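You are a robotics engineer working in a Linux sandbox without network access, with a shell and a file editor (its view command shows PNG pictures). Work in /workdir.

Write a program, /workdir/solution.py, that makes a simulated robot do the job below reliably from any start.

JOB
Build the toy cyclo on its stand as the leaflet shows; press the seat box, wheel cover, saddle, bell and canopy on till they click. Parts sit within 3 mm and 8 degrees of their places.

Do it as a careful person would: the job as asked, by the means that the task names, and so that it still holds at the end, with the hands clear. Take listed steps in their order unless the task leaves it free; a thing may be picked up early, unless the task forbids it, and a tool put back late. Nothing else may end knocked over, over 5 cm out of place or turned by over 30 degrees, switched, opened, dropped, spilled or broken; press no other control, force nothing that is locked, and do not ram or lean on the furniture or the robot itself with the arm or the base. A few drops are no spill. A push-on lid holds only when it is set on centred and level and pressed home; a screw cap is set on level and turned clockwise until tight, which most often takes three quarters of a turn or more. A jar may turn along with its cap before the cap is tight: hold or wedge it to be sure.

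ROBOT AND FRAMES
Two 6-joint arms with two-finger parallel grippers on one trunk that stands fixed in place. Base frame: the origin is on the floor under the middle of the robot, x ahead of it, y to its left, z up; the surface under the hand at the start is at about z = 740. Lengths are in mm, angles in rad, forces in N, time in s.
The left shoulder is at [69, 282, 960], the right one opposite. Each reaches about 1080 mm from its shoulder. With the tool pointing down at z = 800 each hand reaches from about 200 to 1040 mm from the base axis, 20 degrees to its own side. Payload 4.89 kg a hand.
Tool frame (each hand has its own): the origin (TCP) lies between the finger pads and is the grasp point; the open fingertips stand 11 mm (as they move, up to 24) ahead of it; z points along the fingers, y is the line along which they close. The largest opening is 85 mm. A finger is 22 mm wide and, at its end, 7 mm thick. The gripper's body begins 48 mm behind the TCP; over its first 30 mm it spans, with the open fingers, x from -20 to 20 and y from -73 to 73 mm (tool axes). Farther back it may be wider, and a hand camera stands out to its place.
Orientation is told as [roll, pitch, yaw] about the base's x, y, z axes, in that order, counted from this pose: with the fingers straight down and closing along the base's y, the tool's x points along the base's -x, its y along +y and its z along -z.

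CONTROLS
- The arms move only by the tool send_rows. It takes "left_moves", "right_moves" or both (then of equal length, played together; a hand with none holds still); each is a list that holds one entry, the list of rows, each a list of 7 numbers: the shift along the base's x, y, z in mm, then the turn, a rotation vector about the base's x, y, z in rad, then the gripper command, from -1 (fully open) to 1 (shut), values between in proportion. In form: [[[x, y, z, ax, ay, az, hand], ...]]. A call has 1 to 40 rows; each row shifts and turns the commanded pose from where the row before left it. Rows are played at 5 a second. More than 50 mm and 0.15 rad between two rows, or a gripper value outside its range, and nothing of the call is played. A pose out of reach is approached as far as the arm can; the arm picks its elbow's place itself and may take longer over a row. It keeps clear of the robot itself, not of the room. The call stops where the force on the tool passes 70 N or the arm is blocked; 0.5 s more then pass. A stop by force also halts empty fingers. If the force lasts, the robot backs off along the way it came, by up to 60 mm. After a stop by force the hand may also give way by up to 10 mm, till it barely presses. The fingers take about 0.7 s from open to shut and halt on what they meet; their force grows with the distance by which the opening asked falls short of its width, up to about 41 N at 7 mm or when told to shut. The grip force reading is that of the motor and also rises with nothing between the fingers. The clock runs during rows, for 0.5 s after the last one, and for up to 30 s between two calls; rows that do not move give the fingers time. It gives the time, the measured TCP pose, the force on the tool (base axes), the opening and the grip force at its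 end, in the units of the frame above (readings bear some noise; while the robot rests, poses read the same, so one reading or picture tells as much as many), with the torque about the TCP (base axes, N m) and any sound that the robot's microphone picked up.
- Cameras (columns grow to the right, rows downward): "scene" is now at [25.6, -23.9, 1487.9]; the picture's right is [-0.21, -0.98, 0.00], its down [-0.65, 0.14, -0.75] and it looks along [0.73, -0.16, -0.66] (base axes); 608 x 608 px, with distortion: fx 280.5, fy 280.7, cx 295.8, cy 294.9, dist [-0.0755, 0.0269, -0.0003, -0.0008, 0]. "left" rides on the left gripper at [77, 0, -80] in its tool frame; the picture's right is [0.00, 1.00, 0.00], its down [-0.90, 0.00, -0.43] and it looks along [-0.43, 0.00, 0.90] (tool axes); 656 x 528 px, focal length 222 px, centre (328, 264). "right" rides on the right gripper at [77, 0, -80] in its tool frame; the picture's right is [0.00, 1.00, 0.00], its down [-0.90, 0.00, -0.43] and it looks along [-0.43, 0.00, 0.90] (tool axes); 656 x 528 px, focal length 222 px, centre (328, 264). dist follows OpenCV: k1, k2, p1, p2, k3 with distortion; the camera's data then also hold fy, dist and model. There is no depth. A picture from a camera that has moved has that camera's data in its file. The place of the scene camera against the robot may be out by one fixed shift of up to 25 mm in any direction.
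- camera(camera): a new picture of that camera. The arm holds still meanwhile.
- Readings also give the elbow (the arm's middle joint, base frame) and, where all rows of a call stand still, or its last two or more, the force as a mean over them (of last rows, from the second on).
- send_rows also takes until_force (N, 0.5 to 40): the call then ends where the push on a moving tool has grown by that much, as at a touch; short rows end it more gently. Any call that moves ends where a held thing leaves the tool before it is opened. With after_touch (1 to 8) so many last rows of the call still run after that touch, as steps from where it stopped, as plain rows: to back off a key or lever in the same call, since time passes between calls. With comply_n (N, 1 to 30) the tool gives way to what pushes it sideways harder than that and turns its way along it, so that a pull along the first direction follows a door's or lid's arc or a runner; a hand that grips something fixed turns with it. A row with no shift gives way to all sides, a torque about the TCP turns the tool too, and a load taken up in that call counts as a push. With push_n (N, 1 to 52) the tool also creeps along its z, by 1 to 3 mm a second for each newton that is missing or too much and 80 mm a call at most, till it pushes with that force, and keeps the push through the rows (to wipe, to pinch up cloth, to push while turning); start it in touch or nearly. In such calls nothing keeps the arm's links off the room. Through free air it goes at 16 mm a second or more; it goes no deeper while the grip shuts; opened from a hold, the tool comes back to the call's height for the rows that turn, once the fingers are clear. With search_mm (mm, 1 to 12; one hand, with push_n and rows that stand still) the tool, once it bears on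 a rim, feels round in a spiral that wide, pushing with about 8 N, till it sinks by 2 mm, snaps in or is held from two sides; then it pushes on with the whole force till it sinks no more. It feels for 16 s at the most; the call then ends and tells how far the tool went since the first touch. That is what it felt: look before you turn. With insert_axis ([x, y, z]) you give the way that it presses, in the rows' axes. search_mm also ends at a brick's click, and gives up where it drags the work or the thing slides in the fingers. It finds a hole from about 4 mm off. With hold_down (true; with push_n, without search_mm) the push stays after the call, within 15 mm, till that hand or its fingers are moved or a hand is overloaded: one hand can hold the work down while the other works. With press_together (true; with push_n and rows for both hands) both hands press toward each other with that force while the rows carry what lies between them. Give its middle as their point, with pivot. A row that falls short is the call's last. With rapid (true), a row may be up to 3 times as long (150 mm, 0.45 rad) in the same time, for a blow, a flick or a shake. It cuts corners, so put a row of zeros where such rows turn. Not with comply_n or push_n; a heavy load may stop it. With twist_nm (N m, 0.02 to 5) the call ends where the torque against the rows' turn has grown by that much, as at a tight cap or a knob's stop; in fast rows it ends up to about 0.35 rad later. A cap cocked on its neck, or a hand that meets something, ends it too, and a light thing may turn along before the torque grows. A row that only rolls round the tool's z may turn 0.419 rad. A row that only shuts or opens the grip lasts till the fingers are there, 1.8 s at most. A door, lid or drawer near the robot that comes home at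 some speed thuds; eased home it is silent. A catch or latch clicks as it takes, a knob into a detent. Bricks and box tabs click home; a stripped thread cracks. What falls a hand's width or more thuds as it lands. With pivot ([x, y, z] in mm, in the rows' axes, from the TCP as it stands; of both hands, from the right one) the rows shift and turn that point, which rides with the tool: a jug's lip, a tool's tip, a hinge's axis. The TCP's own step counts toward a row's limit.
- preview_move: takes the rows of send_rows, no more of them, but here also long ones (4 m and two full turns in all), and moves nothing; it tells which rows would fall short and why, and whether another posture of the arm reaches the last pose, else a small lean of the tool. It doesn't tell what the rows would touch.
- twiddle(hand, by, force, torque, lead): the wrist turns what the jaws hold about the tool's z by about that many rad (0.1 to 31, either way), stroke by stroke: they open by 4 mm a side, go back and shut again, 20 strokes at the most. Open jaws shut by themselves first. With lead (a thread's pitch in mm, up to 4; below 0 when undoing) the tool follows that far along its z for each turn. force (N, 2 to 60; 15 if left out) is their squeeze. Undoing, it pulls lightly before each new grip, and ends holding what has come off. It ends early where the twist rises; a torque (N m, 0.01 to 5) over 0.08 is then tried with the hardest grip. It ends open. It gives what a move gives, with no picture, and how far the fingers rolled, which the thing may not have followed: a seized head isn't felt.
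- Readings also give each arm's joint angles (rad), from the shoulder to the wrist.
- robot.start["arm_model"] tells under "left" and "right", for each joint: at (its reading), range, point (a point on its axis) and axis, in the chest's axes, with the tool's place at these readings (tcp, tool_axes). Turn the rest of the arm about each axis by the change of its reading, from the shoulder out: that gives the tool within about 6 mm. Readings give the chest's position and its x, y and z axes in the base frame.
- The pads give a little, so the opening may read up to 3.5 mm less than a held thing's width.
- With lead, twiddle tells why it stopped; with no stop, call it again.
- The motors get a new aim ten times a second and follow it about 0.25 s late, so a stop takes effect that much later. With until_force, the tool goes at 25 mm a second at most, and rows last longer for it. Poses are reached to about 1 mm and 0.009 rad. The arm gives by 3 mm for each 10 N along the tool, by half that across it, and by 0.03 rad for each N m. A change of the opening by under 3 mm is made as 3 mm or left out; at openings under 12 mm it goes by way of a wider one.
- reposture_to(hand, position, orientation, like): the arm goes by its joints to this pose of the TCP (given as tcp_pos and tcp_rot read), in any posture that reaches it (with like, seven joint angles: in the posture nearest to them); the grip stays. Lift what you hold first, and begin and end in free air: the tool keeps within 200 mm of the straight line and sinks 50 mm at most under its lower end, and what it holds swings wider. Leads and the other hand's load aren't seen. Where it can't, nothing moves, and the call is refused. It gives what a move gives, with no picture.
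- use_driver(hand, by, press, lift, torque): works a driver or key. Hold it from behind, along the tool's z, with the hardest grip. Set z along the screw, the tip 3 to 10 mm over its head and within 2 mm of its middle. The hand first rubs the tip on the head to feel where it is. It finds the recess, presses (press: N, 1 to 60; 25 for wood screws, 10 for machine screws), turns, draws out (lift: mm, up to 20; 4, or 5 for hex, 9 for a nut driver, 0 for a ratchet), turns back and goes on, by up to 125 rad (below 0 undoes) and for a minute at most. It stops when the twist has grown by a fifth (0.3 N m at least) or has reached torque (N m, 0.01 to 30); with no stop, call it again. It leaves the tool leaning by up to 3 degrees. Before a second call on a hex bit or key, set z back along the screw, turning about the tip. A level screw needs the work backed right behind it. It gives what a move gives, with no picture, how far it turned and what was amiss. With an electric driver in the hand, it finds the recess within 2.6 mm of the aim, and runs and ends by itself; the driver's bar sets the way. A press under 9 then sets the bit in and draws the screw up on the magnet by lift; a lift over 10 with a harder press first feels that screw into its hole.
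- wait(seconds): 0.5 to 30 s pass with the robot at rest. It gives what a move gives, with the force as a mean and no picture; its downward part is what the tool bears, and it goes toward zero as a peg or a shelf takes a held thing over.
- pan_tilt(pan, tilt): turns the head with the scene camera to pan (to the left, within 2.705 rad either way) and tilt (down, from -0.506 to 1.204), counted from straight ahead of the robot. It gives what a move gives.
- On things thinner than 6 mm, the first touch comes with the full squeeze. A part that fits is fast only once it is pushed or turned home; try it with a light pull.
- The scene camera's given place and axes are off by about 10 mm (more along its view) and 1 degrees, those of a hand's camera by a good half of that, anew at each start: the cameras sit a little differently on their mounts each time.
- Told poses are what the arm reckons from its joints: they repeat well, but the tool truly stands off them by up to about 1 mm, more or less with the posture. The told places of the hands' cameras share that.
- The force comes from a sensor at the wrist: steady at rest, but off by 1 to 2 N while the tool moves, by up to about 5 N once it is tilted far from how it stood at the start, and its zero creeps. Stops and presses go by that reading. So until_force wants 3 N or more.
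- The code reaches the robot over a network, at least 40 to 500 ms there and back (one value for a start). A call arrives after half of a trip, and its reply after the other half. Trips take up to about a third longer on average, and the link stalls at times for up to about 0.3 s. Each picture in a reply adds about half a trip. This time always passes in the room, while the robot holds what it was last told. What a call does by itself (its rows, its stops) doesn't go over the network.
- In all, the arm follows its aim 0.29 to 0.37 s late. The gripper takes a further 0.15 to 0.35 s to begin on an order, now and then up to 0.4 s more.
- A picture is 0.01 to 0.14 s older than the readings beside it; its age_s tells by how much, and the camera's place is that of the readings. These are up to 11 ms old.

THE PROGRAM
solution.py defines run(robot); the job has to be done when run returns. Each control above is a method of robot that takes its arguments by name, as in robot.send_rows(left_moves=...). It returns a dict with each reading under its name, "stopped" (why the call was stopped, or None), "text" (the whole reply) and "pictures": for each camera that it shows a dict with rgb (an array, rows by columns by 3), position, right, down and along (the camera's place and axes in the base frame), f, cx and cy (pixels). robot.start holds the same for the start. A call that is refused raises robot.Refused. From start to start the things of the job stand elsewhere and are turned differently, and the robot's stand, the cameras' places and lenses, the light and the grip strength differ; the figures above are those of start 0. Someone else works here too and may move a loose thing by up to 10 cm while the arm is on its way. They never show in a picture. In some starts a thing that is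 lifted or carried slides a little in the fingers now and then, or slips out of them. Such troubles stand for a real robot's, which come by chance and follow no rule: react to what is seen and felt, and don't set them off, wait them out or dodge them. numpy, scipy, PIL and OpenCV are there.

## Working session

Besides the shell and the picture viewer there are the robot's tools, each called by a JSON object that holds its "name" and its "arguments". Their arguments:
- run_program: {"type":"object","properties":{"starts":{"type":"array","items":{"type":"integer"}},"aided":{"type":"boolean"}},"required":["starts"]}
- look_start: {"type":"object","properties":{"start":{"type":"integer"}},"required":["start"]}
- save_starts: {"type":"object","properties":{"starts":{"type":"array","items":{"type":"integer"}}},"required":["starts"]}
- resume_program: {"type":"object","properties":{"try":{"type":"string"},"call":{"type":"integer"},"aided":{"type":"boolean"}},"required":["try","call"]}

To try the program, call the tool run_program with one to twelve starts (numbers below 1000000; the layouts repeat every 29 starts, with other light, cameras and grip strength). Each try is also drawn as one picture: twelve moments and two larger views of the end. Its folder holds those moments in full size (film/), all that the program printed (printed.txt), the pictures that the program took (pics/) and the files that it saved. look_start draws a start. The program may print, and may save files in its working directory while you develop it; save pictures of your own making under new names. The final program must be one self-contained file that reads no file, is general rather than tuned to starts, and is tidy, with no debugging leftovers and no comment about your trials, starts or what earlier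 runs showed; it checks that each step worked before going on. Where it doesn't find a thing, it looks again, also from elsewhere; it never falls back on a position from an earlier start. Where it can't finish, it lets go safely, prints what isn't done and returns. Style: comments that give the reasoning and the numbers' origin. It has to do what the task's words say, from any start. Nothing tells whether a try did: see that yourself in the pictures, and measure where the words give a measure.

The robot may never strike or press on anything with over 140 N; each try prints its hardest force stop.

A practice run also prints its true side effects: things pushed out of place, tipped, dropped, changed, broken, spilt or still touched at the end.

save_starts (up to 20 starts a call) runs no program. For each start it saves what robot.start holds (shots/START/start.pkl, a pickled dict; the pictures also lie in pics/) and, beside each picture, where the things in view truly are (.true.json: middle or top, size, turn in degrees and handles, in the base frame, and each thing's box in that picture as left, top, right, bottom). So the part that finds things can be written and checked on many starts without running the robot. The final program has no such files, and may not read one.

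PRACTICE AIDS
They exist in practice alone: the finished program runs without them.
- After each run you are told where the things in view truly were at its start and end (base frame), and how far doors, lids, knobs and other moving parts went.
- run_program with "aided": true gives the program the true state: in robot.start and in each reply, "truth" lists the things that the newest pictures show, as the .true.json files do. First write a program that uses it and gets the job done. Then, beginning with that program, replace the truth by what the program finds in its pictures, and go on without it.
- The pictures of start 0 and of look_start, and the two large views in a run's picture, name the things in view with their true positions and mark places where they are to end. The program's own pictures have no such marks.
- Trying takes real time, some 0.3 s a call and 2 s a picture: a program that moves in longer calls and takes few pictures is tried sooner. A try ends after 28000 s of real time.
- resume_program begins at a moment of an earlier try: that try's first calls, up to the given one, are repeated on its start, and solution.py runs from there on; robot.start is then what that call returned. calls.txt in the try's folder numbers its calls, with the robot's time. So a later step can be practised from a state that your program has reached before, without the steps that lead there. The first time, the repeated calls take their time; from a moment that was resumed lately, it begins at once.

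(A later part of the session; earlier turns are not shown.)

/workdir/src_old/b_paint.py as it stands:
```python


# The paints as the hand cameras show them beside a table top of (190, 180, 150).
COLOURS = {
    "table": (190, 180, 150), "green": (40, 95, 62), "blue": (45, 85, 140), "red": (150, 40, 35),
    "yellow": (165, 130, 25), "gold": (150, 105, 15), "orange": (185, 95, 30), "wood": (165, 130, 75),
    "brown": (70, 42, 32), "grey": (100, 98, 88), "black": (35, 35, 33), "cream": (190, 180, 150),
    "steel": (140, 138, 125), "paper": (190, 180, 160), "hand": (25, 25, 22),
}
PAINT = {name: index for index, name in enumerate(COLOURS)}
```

View /workdir/v/a.png

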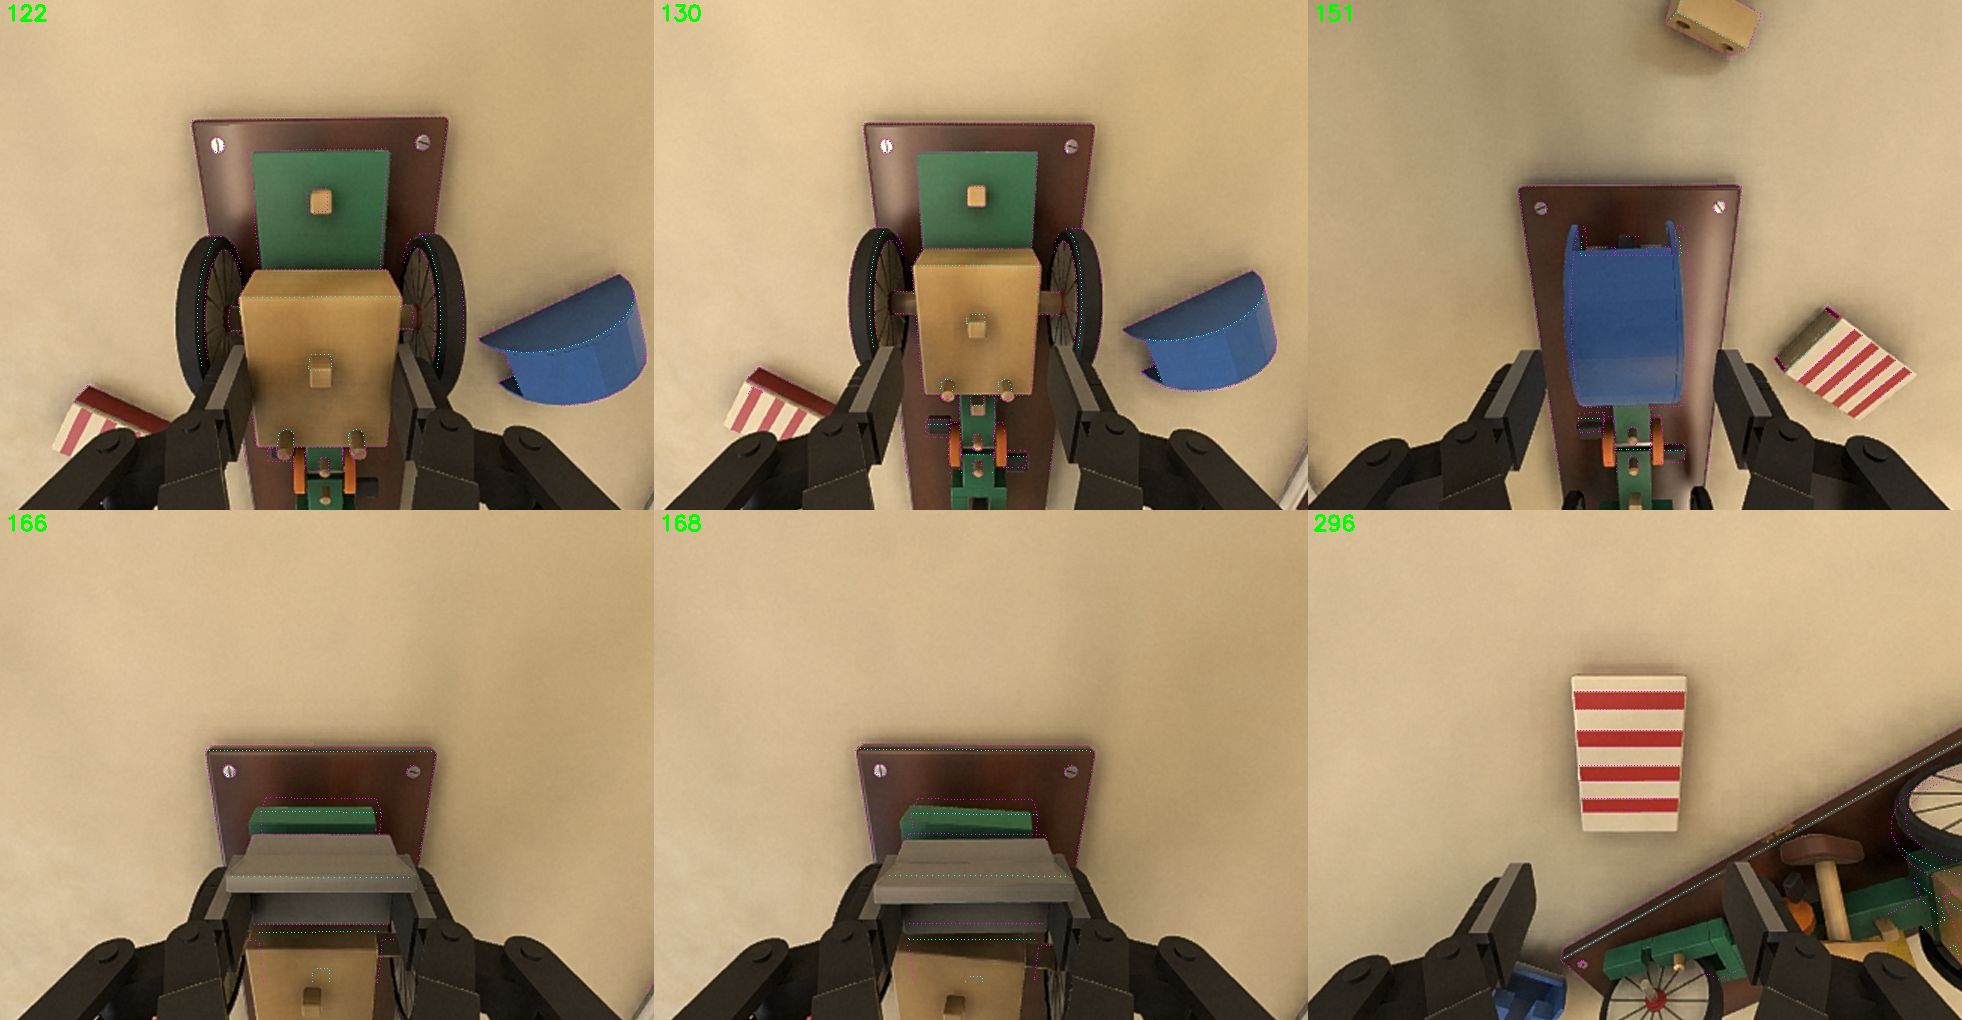

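```bash
cd /workdir && ls && wc -l src/*.py && cat mk.sh && cat src/a_geom.py src/b_paint.py src/c_parts.py
```

```text
ba.py
ba2.py
ba3.py
chk.py
col.py
colours.pkl
dev.py
fit8.pkl
lib0.py
lib1.py
lk.py
lp.py
lv.py
mk.sh
models.py
mont.py
o1.txt
o2.txt
p1.py
p2.py
p3.py
p4.py
p5.py
pics
poses29.pkl
poses32.pkl
poses34.pkl
poses36.pkl
poses37.pkl
poses51.pkl
r1.py
r2.py
r3.py
r4.py
r5.py
runs
shots
solution.py
src
src_old
st.pkl
st2.pkl
start0
sv.py
sv2.py
t1.py
t2.py
t3.py
t4.py
t5.py
t6.py
t7.py
t8.py
t9.py
tab.py
v
  210 src/a_geom.py
   14 src/b_paint.py
  133 src/c_parts.py
  220 src/d_vision.py
  201 src/e_find.py
  153 src/f_arm.py
  196 src/g_plan.py
  349 src/h_job.py
   56 src/z_dev.py
 1532 total
#!/bin/sh
cd /workdir; if [ "$1" = final ]; then cat src/[a-y]_*.py > solution.py; else cat src/[a-z]_*.py > solution.py; fi; python3 -c "import ast;ast.parse(open('solution.py').read())"; wc -l solution.py
import functools
import itertools
from typing import NamedTuple

import cv2
import numpy as np
from scipy.spatial import ConvexHull, cKDTree
from scipy.spatial.transform import Rotation

# ----------------------------------------------------------------------------
# Poses: 4 x 4 matrices, mm and rad
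# ----------------------------------------------------------------------------

X, Y, Z = np.eye(3)
TOOL_DOWN = np.diag([-1.0, 1.0, -1.0])  # the tool's axes at roll = pitch = yaw = 0
DEG = np.pi / 180


def rot(vector):
    return cv2.Rodrigues(np.asarray(vector, float))[0]


def rotvec(matrix):
    return Rotation.from_matrix(matrix[:3, :3]).as_rotvec()


def pose(position=(0, 0, 0), axes=np.eye(3)):
    T = np.eye(4)
    T[:3, :3], T[:3, 3] = axes, position
    return T


def inv(T):
    return pose(-T[:3, :3].T @ T[:3, 3], T[:3, :3].T)


def apply(T, points):
    return np.asarray(points, float) @ T[:3, :3].T + T[:3, 3]


def shifted(T, by):
    return pose(T[:3, 3] + by, T[:3, :3])


def turned(T, vector, about):
    R = rot(vector)
    return pose(about + R @ (T[:3, 3] - about), R @ T[:3, :3])


def between(A, B, share):
    turn = rotvec(B[:3, :3] @ A[:3, :3].T)
    return pose(A[:3, 3] + share * (B[:3, 3] - A[:3, 3]), rot(share * turn) @ A[:3, :3])


def gap(A, B):
    """Distance and angle between two poses."""
    return norm(A[:3, 3] - B[:3, 3]), norm(rotvec(A[:3, :3] @ B[:3, :3].T))


def norm(v):
    return np.linalg.norm(v, axis=-1)


def unit(v):
    return v / np.maximum(norm(v), 1e-9)[..., None]


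def dot(a, b):
    return (a * b).sum(-1)


# ----------------------------------------------------------------------------
# Shapes: unions of convex solids
# ----------------------------------------------------------------------------

class Solid:
    """The convex body between two polygons with equally many corners."""

    def __init__(self, ring_a, ring_b, paint, bevel=0.5):
        a, b = np.array(ring_a, float), np.array(ring_b, float)
        n = len(a)
        self.corners = np.vstack([a, b])
        self.middle = self.corners.mean(0)
        self.low, self.high = self.corners.min(0), self.corners.max(0)
        self.paint, self.bevel = paint, bevel
        i = np.arange(n)
        j = (i + 1) % n
        caps = [np.cross(r - r.mean(0), r[j] - r.mean(0)).sum(0) for r in (a, b)]
        normals = unit(np.vstack([np.cross(b[j] - a[i], b[i] - a[j]), caps]))
        on_face = np.vstack([a, a[:1], b[:1]])
        self.normals = normals * np.sign(dot(normals, on_face - self.middle))[:, None]
        self.offsets = dot(self.normals, on_face)
        self.faces = [[k, m, n + m, n + k] for k, m in zip(i, j)] + [list(i), list(n + i)]
        # Each edge: its two corners and its two faces.
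        self.edges = np.vstack([np.c_[i, j, i, 0 * i + n], np.c_[n + i, n + j, i, 0 * i + n + 1],
                                np.c_[j, n + j, i, j]])

    def depth(self, points):
        """About the distance of points from the solid; below 0 inside."""
        return (points @ self.normals.T - self.offsets).max(1)


def prism(outline, axis, start, end, paint, bevel=0.5):
    """An outline, given in the two other axes, drawn out along axis 0, 1 or 2."""
    outline = np.array(outline, float)
    return Solid(np.insert(outline, axis, start, 1), np.insert(outline, axis, end, 1), paint, bevel)


def box(x0, x1, y0, y1, z0, z1, paint, bevel=0.5):
    return prism([(x0, y0), (x1, y0), (x1, y1), (x0, y1)], 2, z0, z1, paint, bevel)


def circle(u, v, radius, sides):
    angle = (np.arange(sides) + 0.5) * 2 * np.pi / sides
    return np.c_[u + radius * np.cos(angle), v + radius * np.sin(angle)]


def rod(axis, u, v, radius, start, end, paint, bevel=0.4, sides=16):
    return prism(circle(u, v, radius, sides), axis, start, end, paint, bevel)


class Shape:
    """Solids with sample points along their edges and over their skin."""

    def __init__(self, solids, step=1.5):
        self.solids = solids
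        self.corners = np.vstack([s.corners for s in solids])
        self.low, self.high = self.corners.min(0), self.corners.max(0)
        self.middle = (self.low + self.high) / 2
        self.radius = norm(self.corners - self.middle).max()
        self.lows = np.array([s.low for s in solids])
        self.highs = np.array([s.high for s in solids])
        self._sample_edges(step)
        self._sample_skin(2 * step)
        self.points = np.vstack([self.skin, self.edge_point[::2]])

    def depth(self, points):
        return np.min([s.depth(points) for s in self.solids], axis=0)

    def _sample_edges(self, step):
        rows, first = [], 0
        for s in self.solids:
            length = norm(s.corners[s.edges[:, 0]] - s.corners[s.edges[:, 1]])
            for (a, b, f, g), size in zip(s.edges, length):
                count = max(1, round(size / step))
                rows += [(first + a, first + b, (k + 0.5) / count, size / count, s.bevel,
                          *s.normals[f], *s.normals[g]) for k in range(count)]
            first += len(s.corners)
        rows = np.array(rows)
        a, b = self.corners[rows[:, 0].astype(int)], self.corners[rows[:, 1].astype(int)]
        points = a + rows[:, 2:3] * (b - a)
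        keep = self.depth(points) > -0.05
        rows = rows[keep]
        self.edge_point, self.edge_way = points[keep], unit(b - a)[keep]
        self.edge_length, self.edge_bevel = rows[:, 3], rows[:, 4]
        self.edge_face_a, self.edge_face_b = rows[:, 5:8], rows[:, 8:11]

    def _sample_skin(self, step):
        """Points spread evenly by area, without those buried in another solid."""
        rows = []
        for s in self.solids:
            face, tri = zip(*[(k, (f[0], f[m], f[m + 1]))
                              for k, f in enumerate(s.faces) for m in range(1, len(f) - 1)])
            a, b, c = s.corners[np.array(tri).T]
            area = np.cumsum(norm(np.cross(b - a, c - a)) / 2)
            count = max(6, round(area[-1] / step ** 2))
            k = np.arange(count) + 0.5
            pick = np.searchsorted(area, k / count * area[-1])
            u, v = k * 0.754878 % 1, k * 0.569840 % 1  # the R2 low-discrepancy sequence
            u, v = np.where(u + v > 1, 1 - u, u), np.where(u + v > 1, 1 - v, v)
            points = a[pick] + u[:, None] * (b - a)[pick] + v[:, None] * (c - a)[pick]
            rows.append(np.c_[points, s.normals[np.array(face)[pick]],
                              np.full(count, area[-1] / count), np.full(count, PAINT[s.paint])])
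        rows = np.vstack(rows)
        rows = rows[self.depth(rows[:, :3] + 0.05 * rows[:, 3:6]) > 0]
        self.skin, self.skin_normal = rows[:, :3], rows[:, 3:6]
        self.skin_area, self.skin_paint = rows[:, 6], rows[:, 7].astype(int)


def cast(eye, rays, bodies):
    """The first hit of unit rays on (shape, pose) bodies: distance, body, paint and normal."""
    count = len(rays)
    far, owner = np.full(count, np.inf), np.full(count, -1)
    paint, normal = np.full(count, PAINT["table"]), np.zeros((count, 3))
    for index, (shape, T) in enumerate(bodies):
        origin = apply(inv(T), eye)
        to_middle = shape.middle - origin
        local = rays @ T[:3, :3]
        near = np.flatnonzero(to_middle @ to_middle - (local @ to_middle) ** 2 < shape.radius ** 2)
        if not len(near):
            continue
        local = np.where(np.abs(local[near]) < 1e-9, 1e-9, local[near])
        enter, leave = np.full((len(shape.solids), len(near)), 0.0), np.inf
        for axis in range(3):  # the solids' bounding boxes sort out most rays
            t0 = np.outer(shape.lows[:, axis] - origin[axis], 1 / local[:, axis])
            t1 = np.outer(shape.highs[:, axis] - origin[axis], 1 / local[:, axis])
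            enter, leave = np.maximum(enter, np.minimum(t0, t1)), np.minimum(leave, np.maximum(t0, t1))
        for s, through in zip(shape.solids, enter <= leave):
            k = np.flatnonzero(through)
            if not len(k):
                continue
            slope = local[k] @ s.normals.T
            t = (s.offsets - s.normals @ origin) / np.where(np.abs(slope) < 1e-9, 1e-9, slope)
            entries = np.where(slope <= -1e-9, t, -np.inf)
            face, t_in = entries.argmax(1), entries.max(1)
            hit = (t_in > 0) & (t_in <= np.where(slope > -1e-9, t, np.inf).min(1)) & (t_in < far[near[k]])
            k = near[k[hit]]
            far[k], owner[k], paint[k] = t_in[hit], index, PAINT[s.paint]
            normal[k] = s.normals[face[hit]] @ T[:3, :3].T
    return far, owner, paint, normal


# How each paint differs from the table top in a picture: in log brightness, log red/green
# and log green/blue (medians over the kit), and how far gloss spreads it toward plain grey.
PAINTS = {
    "table": (-0.08, 0.0, 0.0, 0.03), "green": (-0.73, -0.5, 0.09, 0.16), "blue": (-0.53, -0.38, -0.53, 0.13),
    "red": (-0.65, 0.7, -0.05, 0.24), "yellow": (-0.53, 0.15, 0.85, 0.18), "gold": (-0.69, 0.21, 0.74, 0.25),
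    "orange": (-0.64, 0.45, 0.51, 0.14), "wood": (-0.41, 0.11, 0.2, 0.06), "brown": (-1.0, 0.17, -0.06, 0.11),
    "grey": (-0.5, -0.04, -0.12, 0.04), "black": (-1.3, -0.03, -0.12, 0.05), "cream": (-0.05, 0.0, 0.0, 0.03),
    "steel": (-0.45, -0.02, -0.08, 0.04), "paper": (0.15, -0.03, -0.12, 0.04), "hand": (-1.3, -0.03, -0.12, 0.05),
    "spokes": (-0.3, 0.0, 0.0, 0.03),
}
PAINT = {name: index for index, name in enumerate(PAINTS)}
TINTS, GLOSS = np.split(np.array(list(PAINTS.values())), [3], axis=1)


# ----------------------------------------------------------------------------
# The kit, as measured on the parts. Every part is drawn as it sits on the
# cyclo: x toward the rear, z up, its underside (or its axle) at z = 0.
# ----------------------------------------------------------------------------

TABLE_Z = 740.0
PEG_HEIGHT = 10.0


def peg(x, y, z, radius=3.0):
    shaft, tip = circle(x, y, radius, 16), circle(x, y, radius - 1.2, 16)
    return [prism(shaft, 2, z, z + 7.9, "wood", 0),
            Solid(np.insert(shaft, 2, z + 7.9, 1), np.insert(tip, 2, z + 9.4, 1), "wood", 0)]


def square_peg(x, z):
    return [box(x - 3.8, x + 3.8, -3.8, 3.8, z, z + PEG_HEIGHT, "wood", 0.8)]


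def grooved_bar(x0, x1, y0, y1, groove):
    return [box(x0, groove - 3.7, y0, y1, 0, 15.9, "green"),
            box(groove - 3.7, groove + 3.7, y0, y1, 0, 7.6, "green"),
            box(groove + 3.7, x1, y0, y1, 0, 15.9, "green")]


def wheel(y):
    return [rod(1, 0, 0, 39.9, y - 4.6, y + 4.6, "black", 1.5, 48),
            rod(1, 0, 0, 33.5, y - 4.65, y + 4.65, "spokes", 0, 32),
            rod(1, 0, 0, 6.5, y - 6, y + 6, "red")]


def arch(radius, start, corners):
    """The wheel cover's outline; its centre lies 5 mm below the cover's foot."""
    angle = np.linspace(start, np.pi - start, corners)
    return np.c_[radius * np.cos(angle), radius * np.sin(angle) - 5]


def mirrored(half):
    return half + [(x, -y) for x, y in half[::-1]]


def bell_ring(radius, z):
    return np.insert(circle(0, 0, radius, 24), 2, z, 1)


def leaflet_panel(y0, y1, up0, up1, lift, paint):
    """A patch of the leaflet, which leans back by 30.4 degrees from its lower edge."""
    lean = pose(axes=rot(-30.4 * DEG * Y))
    corners = box(-3 if lift == 0 else 0, lift, y0, y1, up0, up1, paint).corners
    return Solid(apply(lean, corners[:4]), apply(lean, corners[4:]), paint, 0)


STAND = Shape(
    [box(-49.3, 294.4, -64.3, 64.3, 0, 12, "brown", 1.5), box(-6.6, 6.6, -21.8, 21.8, 12, 43.8, "wood", 0.8),
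     box(165.3, 178.7, -8.7, 8.7, 12, 43.8, "wood", 0.8)] + peg(0, 0, 43.8, 4.7) + peg(172, 0, 43.8)
    + [rod(2, x, y, 3.5, 12, 12.8, "steel") for x in (-38, 283) for y in (-52, 52)], step=2.0)
RACK = Shape(
    [box(-20, 20, -115, 145, 0, 3.8, "wood")]
    + [box(x0, x1, y - half, y + half, z0, z1, "wood")
       for y, half in ((-85, 9), (-13, 4), (13, 4), (84, 5), (126, 5))
       for x0, x1, z0, z1 in ((-12, 12, 3.8, 42.6), (-12, -3.7, 42.6, 49.6), (3.7, 12, 42.6, 49.6))], step=2.0)
LEAFLET = Shape([leaflet_panel(-210, 210, 3, 303, 0, "paper"),
                 leaflet_panel(10, 193, 19, 88, 0.2, "brown")], step=5.0)

SHAPES = {
    "stand": STAND, "rack": RACK, "leaflet": LEAFLET,
    "frame": Shape(
        grooved_bar(-75, 38, -26.9, 26.9, 0) + grooved_bar(38, 142, -10.9, 10.9, 105)
        + [box(142, 152, -19.9, 19.9, 0, 15.9, "green")]
        + grooved_bar(152, 228, 8.1, 19.9, 195) + grooved_bar(152, 228, -19.9, -8.1, 195)
        + square_peg(-57, 15.9) + square_peg(62, 15.9)
        + [s for x, y in ((-20, 0), (24, 14), (24, -14), (93, 0), (117, 0), (175, -14), (215, 14))
           for s in peg(x, y, 15.9)]),
    "single wheel": Shape(wheel(0) + [rod(1, 0, 0, 2.9, -20, 20, "steel")]),
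    "pedal crank": Shape(
        [rod(1, 0, 0, 13.9, 12, 18, "orange", 0.5, 32), rod(1, 0, 0, 13.9, -18, -12, "orange", 0.5, 32),
         rod(1, 0, 0, 2.9, -12, 12, "steel"),
         box(8.2, 19.8, 18, 33.8, -2.7, 2.7, "black", 1), box(-19.8, -8.2, -33.8, -18, -2.7, 2.7, "black", 1)]),
    "front wheel pair": Shape(
        wheel(50) + wheel(-50) + [rod(1, 0, 0, 2.9, -28.5, 28.5, "steel"),
                                  rod(1, 0, 0, 5.9, 28.5, 44, "wood"), rod(1, 0, 0, 5.9, -44, -28.5, "wood")]),
    "wheel cover": Shape(
        [prism(arch(47.25, 0.106, 21), 1, 20.7, 23.4, "blue", 0),
         prism(arch(47.25, 0.106, 21), 1, -23.4, -20.7, "blue", 0),
         prism(arch(47.5, 0.59, 17), 1, -20.7, 20.7, "blue", 0),
         box(-30, 30, 7.5, 20.7, 0, 21.4, "blue"), box(-30, 30, -20.7, -7.5, 0, 21.4, "blue")]),
    "seat box": Shape([box(-33.8, 33.8, -26.8, 26.8, 0, 27.8, "wood")] + square_peg(-8, 27.8)
                      + peg(27, 14, 27.8) + peg(27, -14, 27.8)),
    "footrest": Shape([box(-15.9, 15.9, -26.8, 26.8, 0, 15.9, "grey"),
                       prism([(-15.8, 15.9), (-9.1, 15.9), (-19.4, 40.3), (-23.8, 37.5)], 1, -26.8, 26.8, "grey")]),
    "saddle": Shape([box(-18.9, 18.9, -9.9, 9.9, 0, 13.8, "wood"), rod(2, 0, 0, 5, 13.8, 56.3, "wood", 0),
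                     prism(mirrored([(-23.8, 5.2), (8.7, 14.6), (15.4, 13.9), (19.4, 8.8)]),
                           2, 56.3, 67.5, "brown", 1.5)]),
    "seat pad": Shape([box(-24.8, 24.8, -24.8, 24.8, 0, 16.9, "red", 1.5)]),
    "handlebar": Shape([box(-9.9, 9.9, -9.9, 9.9, 0, 79.9, "yellow", 1), rod(1, 0, 72, 4, -24, 24, "steel"),
                        rod(1, 0, 72, 5, 24, 42, "black"), rod(1, 0, 72, 5, -42, -24, "black")] + peg(0, 0, 79.9)),
    "bell": Shape([Solid(bell_ring(*a), bell_ring(*b), "gold", 0) for a, b in
                   itertools.pairwise([(9, 0), (9, 11.5), (8, 14.6), (4.5, 16.4)])], step=1.0),
    "backrest": Shape([box(-6.9, 6.9, -26.9, 26.9, 0, 79.8, "wood"), box(-11.8, -6.9, -22.7, 22.7, 22.3, 65, "red", 1.5)]
                      + peg(0, 14, 79.8) + peg(0, -14, 79.8)),
    "canopy": Shape(
        [box(-41, 41, -27, 27, 16.3, 19, "cream"), box(-41, 41, 23.9, 26.9, 0, 16.3, "red"),
         box(-41, 41, -26.9, -23.9, 0, 16.3, "red"), box(-41, -38, -23.9, 23.9, 0, 16.3, "red"),
         box(27, 41, -23.9, 23.9, 0, 16.3, "cream")]
        + [box(x - 4, x + 4, -26, 26, 19, 19.1, "red", 0) for x in (-30, -12, 6, 24)]),
}

# Where the turning parts hang in their rack, each turned by 15 degrees about its axle.
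IN_RACK = {name: pose((0, y, 45.7), rot(-15 * DEG * Y))
           for name, y in (("single wheel", 0), ("pedal crank", -85), ("front wheel pair", 105))}
SHAPES["loaded rack"] = Shape(RACK.solids + [Solid(*np.split(apply(T, s.corners), 2), s.paint, s.bevel)
                                             for name, T in IN_RACK.items() for s in SHAPES[name].solids], step=2.0)

# The turns that leave a part as it looks: so many about z; the wheels also about their axles.
SAME_AFTER = {name: [pose(axes=rot(2 * np.pi * k / count * Z)) for k in range(count)] for name, count in
              (dict.fromkeys(SHAPES, 1) | dict.fromkeys(["wheel cover", "handlebar", *IN_RACK], 2)
               | {"seat pad": 4, "bell": 12}).items()}

# The leaflet's steps in order, with each part's place on the cyclo (origin: the frame's
# underside below the front axle). Within a step the leaflet leaves the order free.
PLACES = {
    "frame": (0, 0, 0),
    "single wheel": (195, 0, 10.5), "pedal crank": (105, 0, 10.5), "front wheel pair": (0, 0, 10.5),
    "seat box": (2, 0, 16), "wheel cover": (195, 0, 16),
    "footrest": (-57, 0, 16), "saddle": (105, 0, 16),
    "seat pad": (-6, 0, 44), "handlebar": (62, 0, 16),
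    "bell": (62, 0, 96), "backrest": (29, 0, 44),
    "canopy": (-5, 0, 124),
}
CYCLO_ON_STAND = np.array([40, 0, 44])
CLICKING = ("seat box", "wheel cover", "saddle", "bell", "canopy")
```

```bash
cd /workdir && cat src/d_vision.py src/e_find.py
```

```text
# ----------------------------------------------------------------------------
# Pictures and edge fitting
# ----------------------------------------------------------------------------

def tint(rgb):
    """Log brightness and two log colour ratios: light and colour cast only add to them."""
    r, g, b = np.moveaxis(np.log(np.asarray(rgb, np.float32) + 12), -1, 0)
    return np.stack([(r + g + b) / 3, r - g, g - b], -1)


GAMMA = 2.2  # of the pictures; edges blur in linear light
EDGE_WEIGHTS = np.array([0.45, 1.3, 1.0], np.float32)  # shadows change brightness, not colour
CREASE_STEP = (0.12, 0, 0)  # two faces of one paint differ by about a quarter in brightness


class View:
    """One picture with its camera. mount: told camera axes -> true ones."""

    def __init__(self, picture, side=None):
        self.rgb = picture["rgb"].astype(np.float32)
        self.light = 255 * (self.rgb / 255) ** GAMMA
        self.tints = tint(cv2.GaussianBlur(self.rgb, (0, 0), 0.7))
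        axes = np.array([picture["right"], picture["down"], picture["along"]]).T
        self.told = pose(picture["position"], Rotation.from_matrix(axes).as_matrix())
        self.f = np.array([picture["f"], picture.get("fy", picture["f"])])
        self.centre = np.array([picture["cx"], picture["cy"]]) - 0.5
        self.dist = np.array(picture.get("dist", np.zeros(5)), float)
        self.side, self.mount, self.hand = side, np.eye(4), []

    @property
    def camera(self):
        return self.told @ self.mount

    def pixels(self, local):
        """Pixels of points given in the camera's axes."""
        xy = local[..., :2] / np.maximum(local[..., 2:], 1e-3)
        if self.dist.any():
            k1, k2, p1, p2, k3 = self.dist
            x, y = xy[..., 0], xy[..., 1]
            r2 = np.minimum(x * x + y * y, 4.0)
            radial = 1 + r2 * (k1 + r2 * (k2 + r2 * k3))
            xy = np.stack([x * radial + 2 * p1 * x * y + p2 * (r2 + 2 * x * x),
                           y * radial + 2 * p2 * x * y + p1 * (r2 + 2 * y * y)], -1)
        return xy * self.f + self.centre

    def project(self, points):
        return self.pixels(apply(inv(self.camera), points))

    def rays(self, pixels):
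        xy = (pixels - self.centre) / self.f
        if self.dist.any():
            xy = cv2.undistortPoints(xy.reshape(-1, 1, 2), np.eye(3), self.dist).reshape(xy.shape)
        return unit(np.c_[xy, np.ones(len(xy))]) @ self.camera[:3, :3].T

    def inside(self, pixels, margin=3):
        size = np.array(self.rgb.shape[1::-1])
        return ((pixels > margin) & (pixels < size - 1 - margin)).all(-1)


def sample(image, pixels):
    pixels = pixels.astype(np.float32)
    return cv2.remap(image, pixels[..., 0], pixels[..., 1], cv2.INTER_LINEAR,
                     borderMode=cv2.BORDER_REPLICATE)


def outline(view, shape, T, others, spacing=2.5):
    """The visible borders that a shape would show at pose T.

    Gives per border point: its place on the shape, the way across it in the
    picture, the step in tint that is due there, and whether it is a mere crease
    within one paint, which shows by its shading alone.
    """
    to_camera = inv(view.camera) @ T
    eye = inv(to_camera)[:3, 3]
    sight = shape.edge_point - eye
    front_a, front_b = dot(shape.edge_face_a, sight) < 0, dot(shape.edge_face_b, sight) < 0
    bend = dot(shape.edge_face_a, shape.edge_face_b)
    rim = front_a != front_b
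    k = np.flatnonzero(rim | (front_a & front_b & (bend < 0.8)))
    points, way = shape.edge_point[k], shape.edge_way[k]
    # A rounded edge shows its rim a little inside of the sharp one.
    faces = shape.edge_face_a[k] + shape.edge_face_b[k]
    out = unit(np.cross(way, sight[k]))
    out *= np.sign(dot(out, faces))[:, None]
    points = points + (rim[k] * shape.edge_bevel[k])[:, None] * (out - faces / (1 + bend[k])[:, None])
    local = apply(to_camera, points)
    at = view.pixels(local)
    along = view.pixels(apply(to_camera, points + 0.1 * way)) - at
    # Thin the samples out to one for every few pixels of border.
    share = np.minimum(norm(along) * 10 * shape.edge_length[k] / spacing, 1)
    keep = (local[:, 2] > 15) & view.inside(at) & (k * 0.618034 % 1 < share)
    points, at, along, distance = points[keep], at[keep], unit(along[keep]), norm(local[keep])
    across = np.c_[-along[:, 1], along[:, 0]]
    if not len(points):
        return points, across, points, np.zeros(0, bool)
    rays = view.rays(np.vstack([at + d * across for d in (-2.2, -0.9, 0, 0.9, 2.2)]))
    far, owner, paint, normal = cast(view.camera[:3, 3], rays, [(shape, T)] + others + view.hand)
    far, owner, paint, normal = far.reshape(5, -1), owner.reshape(5, -1), paint.reshape(5, -1), normal.reshape(5, -1, 3)
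    due = (TINTS[paint[3]] - TINTS[paint[1]]) * EDGE_WEIGHTS
    crease = paint[1] == paint[3]
    due[crease] = CREASE_STEP
    keep = ((far[2] > distance - 2) & (paint[0] == paint[1]) & (paint[3] == paint[4])
            & ((owner[1] == 0) | (owner[3] == 0)) & (paint != PAINT["hand"]).all(0)
            & np.where(crease, (dot(normal[1], normal[3]) < 0.6) & (owner[1] >= 0), norm(due) > 0.1))
    return points[keep], across[keep], due[keep], crease[keep]


def find_edges(view, at, across, due, crease, reach):
    """Searches across each border point for its step: pixel and clearness (0 to 1)."""
    t = np.arange(-reach - 1, reach + 1.01, 0.5)
    profile = sample(view.tints, at[:, None] + t[:, None] * across[:, None]) * EDGE_WEIGHTS
    step = profile[:, 4:] - profile[:, :-4]
    t = t[2:-2]
    response = dot(step, unit(due)[:, None])
    response[crease] = np.abs(response[crease])  # either face may be the brighter one
    response *= np.clip(response / (norm(step) + 1e-6), 0, 1)  # steps of another colour count less
    strength = np.minimum(response / (0.5 * norm(due)[:, None]), 1.5)
    peak = np.zeros_like(response, bool)
    peak[:, 1:-1] = (response[:, 1:-1] >= response[:, :-2]) & (response[:, 1:-1] > response[:, 2:])
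    score = np.where(peak, strength * np.exp(-0.5 * (t / reach) ** 2), 0)
    best = score.argmax(1)
    clear = np.where(score.max(1) > 0, np.clip(strength[np.arange(len(at)), best], 0, 1), 0)
    found = at + t[best][:, None] * across
    # The logarithm draws a blurred edge to its dark side, so the fine place is the
    # centroid of the step in the plain values, with brightness again counting less.
    u = np.arange(-2, 2.01, 0.5)
    for _ in range(2):
        values = sample(view.light, found[:, None] + u[:, None] * across[:, None])
        rise = values[:, -2:].mean(1) - values[:, :2].mean(1)
        grey = unit(values.mean(1))
        rise -= (0.85 * ~crease * dot(rise, grey))[:, None] * grey
        slope = np.maximum(dot(np.diff(values, axis=1), rise[:, None]), 0) ** 2
        found += (slope @ (u[1:] - 0.25) / (slope.sum(1) + 1e-6))[:, None] * across
    return found, clear


class Freedom:
    """A rigid motion that a fit may give to the named bodies, or to the cameras of some views.

    shift and turn are the spreads expected along and about the frame's axes.
    """

    def __init__(self, moves, shift, turn, frame=None):
        self.moves, self.frame = moves, frame
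        self.spread = np.r_[np.broadcast_to(shift, 3), np.broadcast_to(turn, 3)] + 1e-6
        self.amount = np.zeros(6)

    @property
    def motion(self):
        return pose(self.amount[:3], rot(self.amount[3:]))


class Support:
    """How well the pictures bear out a body's borders."""

    def __init__(self):
        self.borders = self.matched = self.evidence = 0.0

    def add(self, matched, crease):
        self.borders += (~crease).sum()
        self.matched += matched[~crease].sum()
        self.evidence += (matched - 0.4).sum()  # by chance, some 0.2 to 0.3 of the points match

    @property
    def share(self):
        return self.matched / max(self.borders, 1)


def fit(views, poses, freedoms, reaches=(6, 3, 2)):
    """Moves bodies and cameras till the bodies' borders lie on the pictures' edges.

    Gives the new poses and the support of each body that was free. reaches are the
    pixels searched on either side of a border in each round.
    """
    start, poses, mounts = poses, dict(poses), [view.mount for view in views]
    cameras_free = any(f.frame is None for f in freedoms)
    names = [n for n in poses if cameras_free or any(n in f.moves for f in freedoms)]
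    spread = np.concatenate([f.spread for f in freedoms])
    for reach in reaches:
        borders = []
        for view, name in itertools.product(views, names):
            others = [(SHAPES[n], T) for n, T in poses.items() if n != name]
            points, across, due, crease = outline(view, SHAPES[name], poses[name], others)
            if len(points) > 3:
                at = view.project(apply(poses[name], points))
                borders.append((view, name, points, across, crease, *find_edges(view, at, across, due, crease, reach)))
        for _ in range(4):
            amounts = np.concatenate([f.amount for f in freedoms])
            normal, pull = np.diag(spread ** -2), amounts / spread ** 2
            support = {name: Support() for name in names}
            for view, name, points, across, crease, found, clear in borders:
                world = apply(poses[name], points)
                local = apply(inv(view.camera), world)
                miss = dot(view.pixels(local) - found, across)
                slope = across * view.f / local[:, 2:]
                slope = np.c_[slope, -dot(slope, local[:, :2]) / local[:, 2]] @ view.camera[:3, :3].T
                jacobian = np.zeros((len(miss), len(spread)))
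                for k, f in enumerate(freedoms):
                    if name in f.moves or view in f.moves:
                        frame, sign = (view.camera, -1) if f.frame is None else (f.frame, 1)
                        lever = np.cross(world - frame[:3, 3], slope)
                        jacobian[:, 6 * k:6 * k + 6] = sign * np.c_[slope @ frame[:3, :3], lever @ frame[:3, :3]]
                # An edge is found to 0.4 px, and those of one body in one picture share an error of 0.08 px.
                weight = clear ** 2 * np.where(crease, 0.3, 1) / (1 + (miss / (0.25 * reach)) ** 2)
                weight /= 0.4 ** 2 + 0.08 ** 2 * len(miss)
                normal += jacobian.T @ (jacobian * weight[:, None])
                pull += jacobian.T @ (weight * miss)
                support[name].add(clear * np.exp(-0.5 * (miss / 0.8) ** 2), crease)
            for f, change in zip(freedoms, np.linalg.solve(normal, pull).reshape(-1, 6)):
                f.amount = f.amount - change
            for name in names:
                poses[name] = start[name]
                for f in freedoms:
                    if name in f.moves:
                        poses[name] = f.frame @ f.motion @ inv(f.frame) @ poses[name]
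            for view, mount in zip(views, mounts):
                view.mount = functools.reduce(np.matmul, [f.motion for f in freedoms if view in f.moves], mount)
    return poses, support


# ----------------------------------------------------------------------------
# Finding things on the table
# ----------------------------------------------------------------------------

WORK_AREA = np.array([(230, -800), (1200, 540)])  # the part of the table that the hands reach
SIGHTS = unit(np.array([d for d in itertools.product((-2, -1, 0, 1, 2), repeat=3) if max(map(abs, d)) == 2], float))
RANDOM = np.random.default_rng(0)


def in_work_area(points):
    return ((points[..., :2] > WORK_AREA[0]) & (points[..., :2] < WORK_AREA[1])).all(-1)


class Canvas:
    """A view at half size: how well each pixel matches each paint, and what is known to be there."""

    def __init__(self, view):
        self.view, self.eye = view, view.camera[:3, 3]
        rows, self.columns = view.rgb.shape[0] // 2, view.rgb.shape[1] // 2
        pixels = 2.0 * np.mgrid[:self.columns, :rows].T.reshape(-1, 2)
        self.rays = view.rays(pixels)
        self.hand_far, _, self.hand_paint, _ = cast(self.eye, self.rays, view.hand)
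        ground = self.eye + self.rays * ((TABLE_Z - self.eye[2]) / np.minimum(self.rays[:, 2:], -1e-3))
        self.usable = in_work_area(ground) & np.isinf(self.hand_far)
        tints = view.tints[:2 * rows:2, :2 * self.columns:2].reshape(-1, 3)
        self.match = self._matches(tints - self._table_tint(tints, pixels / view.centre - 1))
        self.drawn = {}

    def _table_tint(self, tints, at):
        """The table is the main bright thing in view; a quadratic follows its lighting."""
        u, v = at.T
        terms = np.c_[np.ones(len(u)), u, v, u * u, u * v, v * v]
        t, b = tints[self.usable][::5], terms[self.usable][::5]
        level, bend = np.median(t[t[:, 0] >= np.median(t[:, 0])], 0), np.zeros((6, 3))
        for width in (2, 1.5, 1, 1):
            weight = np.exp(-0.5 * norm((t - level - b @ bend) / np.multiply(width, (0.08, 0.02, 0.03))) ** 2)[:, None]
            stiffness = np.diag([1e-6, 1, 1, 1, 1, 1]) * 0.002 * len(t)
            bend = np.linalg.solve(b.T @ (b * weight) + stiffness, b.T @ (weight * (t - level)))
        return level + terms @ bend

    @staticmethod
    def _matches(tints):
        """Per paint and pixel, 1 where no paint fits better, falling to 0."""
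        likelihood = []
        for mean, (gloss,) in zip(TINTS, GLOSS):
            a, b = unit(mean[1:] - TINTS[PAINT["grey"], 1:] + 1e-3)
            scale = np.array([(1 / 0.27, 0, 0), np.array((0, a, b)) / gloss, np.array((0, -b, a)) / (0.012 + 0.3 * gloss)])
            miss = (tints - mean).astype(np.float32) @ scale.T.astype(np.float32)
            likelihood.append((1 + dot(miss, miss) / 5) ** -4 / np.float32(gloss))
        return (likelihood / np.maximum(np.max(likelihood, 0), 0.02)) ** 0.7

    def explain(self, poses):
        """Takes these bodies as known; gain is then what each paint would explain better."""
        self.far, paint = self.hand_far, self.hand_paint
        for name, T in poses.items():
            if name not in self.drawn or self.drawn[name][0] is not T:
                far, _, painted, _ = cast(self.eye, self.rays, [(SHAPES[name], T)])
                self.drawn[name] = T, far.astype(np.float32), painted.astype(np.uint8)
            _, far, painted = self.drawn[name]
            self.far, paint = np.minimum(self.far, far), np.where(far < self.far, painted, paint)
        # A pixel that matches neither paint counts a little against the new one.
        self.gain = self.match - np.maximum(self.match[paint, np.arange(len(paint))], 0.3 * (1 - self.match))


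@functools.cache
def skin_in_sight(shape):
    """Some skin points, their paints, and the area that each shows toward each of SIGHTS."""
    k = np.linspace(0, len(shape.skin) - 1, min(len(shape.skin), 320)).astype(int)
    points, areas = shape.skin[k], []
    for way in SIGHTS:
        eye = shape.middle + 3000 * way
        far = cast(eye, unit(points - eye), [(shape, np.eye(4))])[0]
        areas.append(np.maximum(shape.skin_normal[k] @ way, 0) * (far > norm(points - eye) - 0.5))
    areas = np.array(areas) * shape.skin_area.sum() / len(k)
    keep = (areas.max(0) > 0) & ~np.isin(shape.skin_paint[k], [PAINT[p] for p in ("cream", "spokes", "steel")])  # these tell nothing
    return points[keep], shape.skin_paint[k][keep], areas[:, keep]


@functools.cache
def resting_poses(name):
    """The ways in which a thing can lie on the table, at the origin; the upright one first."""
    shape = SHAPES[name]
    volumes = [ConvexHull(s.corners).volume for s in shape.solids]
    weight_at = np.average([s.middle for s in shape.solids], axis=0, weights=volumes)
    hull = ConvexHull(shape.corners)
    height = -(hull.equations[:, :3] @ weight_at + hull.equations[:, 3])
    downs = [-Z]
    for k in np.argsort(height):
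        down = hull.equations[k, :3]
        foot = weight_at + height[k] * down
        stable = (hull.equations[:, :3] @ foot + hull.equations[:, 3]).max() < 0.01
        if stable and all(max(apply(same, downs) @ down) < 0.9 for same in SAME_AFTER[name]):
            downs.append(down)
    turns = [pose(axes=Rotation.align_vectors([-Z], [down])[0].as_matrix()) for down in downs]
    return [shifted(T, -np.r_[apply(T, shape.middle)[:2], apply(T, shape.corners)[:, 2].min() - TABLE_Z]) for T in turns]


def lying(rests, states):
    """Poses from rows of x, y, yaw and the index of a resting pose."""
    T = np.tile(np.eye(4), (len(states), 1, 1))
    T[:, :3, :3] = Rotation.from_rotvec(states[:, 2:3] * Z).as_matrix()
    T[:, :2, 3] = states[:, :2]
    return T @ np.array(rests)[states[:, 3].astype(int)]


def painted_area(canvases, shape, poses):
    """Per pose: the area (mm2, summed over the views) that it explains, and that which it shows."""
    points, paints, areas = skin_in_sight(shape)
    explained, shown = np.zeros(len(poses)), np.zeros(len(poses))
    for canvas in canvases:
        T = inv(canvas.view.camera) @ poses
        local = points @ T[:, :3, :3].transpose(0, 2, 1) + T[:, None, :3, 3]
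        way = -np.einsum("hi,hij->hj", T[:, :3, :3] @ shape.middle + T[:, :3, 3], T[:, :3, :3])
        at = canvas.view.pixels(local)
        inside = canvas.view.inside(at)
        column, row = np.moveaxis(np.where(inside[..., None], at / 2 + 0.5, 0).astype(int), -1, 0)
        k = row * canvas.columns + column
        area = areas[(way @ SIGHTS.T).argmax(1)] * (inside & (dot(local, local) < canvas.far[k] ** 2))
        explained += dot(area, canvas.gain[paints, k])
        shown += area.sum(1)
    return explained, shown


def first_guesses(canvases, shape, rests, count):
    """Random poses that each put a skin point on the ray of a pixel with that point's paint."""
    points, paints, _ = skin_in_sight(shape)
    states = [np.zeros((0, 4))]
    for canvas, paint in itertools.product(canvases, np.unique(paints)):
        pixels, own = np.flatnonzero(canvas.usable & (canvas.gain[paint] > 0.6)), points[paints == paint]
        n = min(int(count / len(canvases) * len(own) / len(points)) + 1, 30 * len(pixels))
        if n:
            state = np.c_[np.zeros((n, 2)), RANDOM.uniform(0, 2 * np.pi, n), RANDOM.integers(len(rests), size=n)]
            T, rays = lying(rests, state), canvas.rays[RANDOM.choice(pixels, n)]
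            point = np.einsum("hij,hj->hi", T[:, :3, :3], RANDOM.choice(own, n)) + T[:, :3, 3]
            state[:, :2] = (canvas.eye + rays * (point[:, 2:] - canvas.eye[2]) / rays[:, 2:] - point)[:, :2]
            states.append(state)
    return np.vstack(states)


def distinct(states, scores, apart, count):
    """The indices of the best states that differ from each other."""
    chosen, order = [], np.argsort(-scores)
    while len(order) and len(chosen) < count:
        chosen.append(order[0])
        off = states[order] - states[order[0]]
        order = order[(norm(off[:, :2]) > apart) | (np.cos(off[:, 2]) < 0.9) | (off[:, 3] != 0)]
    return chosen


def climb(canvases, shape, rests, states, steps):
    """Improves each state by random steps of falling size (mm)."""
    for step in steps:
        tries = states[:, None] + RANDOM.normal(size=(len(states), 10, 4)) * (step, step, 1.5 * step / shape.radius, 0)
        tries[:, 0] = states
        scores = painted_area(canvases, shape, lying(rests, tries.reshape(-1, 4)))[0].reshape(-1, 10)
        states = tries[np.arange(len(states)), scores.argmax(1)]
    return states, scores.max(1)


def search(canvases, shape, rests):
    """The few poses on the table at which a shape explains most of the pictures."""
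    states = first_guesses(canvases, shape, rests, 1600 * min(len(rests), 3))
    states = states[in_work_area(states)]
    if not len(states):
        return []
    scores = painted_area(canvases, shape, lying(rests, states))[0]
    reach = min(0.25 * shape.radius + 3, 30)
    states, scores = climb(canvases, shape, rests, states[distinct(states, scores, reach, 24)], np.geomspace(reach, 3, 6))
    # Most parts look much the same turned round, so the best place gets all turns and rests.
    best = states[scores.argmax()]
    turns = [(*best[:2], best[2] + k * np.pi / 2, rest) for k in range(4) for rest in range(len(rests))]
    states = np.vstack([states[distinct(states, scores, reach, 6)], turns])
    states, scores = climb(canvases, shape, rests, states, np.geomspace(0.7 * reach, 0.7, 10))
    return list(lying(rests, states[[k for k in distinct(states, scores, reach, 4) if scores[k] > 0.7 * scores.max()]]))


def on_table(name, T, shift=5.0):
    """The freedom of a thing on the table; how it tilts on another side than its foot is less sure."""
    upright = T[2, 2] > 0.999
    tilt, lift = (0.002, 0.2) if upright else (0.15, 1.5)
    turn = min(2 * shift / SHAPES[name].radius, 0.3)
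    return Freedom([name], (shift, shift, lift), (tilt, tilt, turn), pose(apply(T, SHAPES[name].middle)))


def find(canvases, name, known, rests):
    """The best pose for a thing, the share of its area that shows its paints, and its borders' support."""
    for canvas in canvases:
        canvas.explain(known)
    shape, views, results = SHAPES[name], [canvas.view for canvas in canvases], []
    for T in search(canvases, shape, rests):
        poses, support = fit(views, {**known, name: T}, [on_table(name, T)], (5, 4, 3, 2))
        explained, shown = np.ravel(painted_area(canvases, shape, poses[name][None]))
        results.append((poses[name], explained, explained / max(shown, 1), support[name]))
    if not results:
        return None, 0.0, Support()
    most_area = max(max(r[1] for r in results), 1)
    most_evidence = max(max(r[3].evidence for r in results), 10)
    T, _, share, support = max(results, key=lambda r: 2 * r[1] / most_area + r[3].evidence / most_evidence)
    return T, share, support
```

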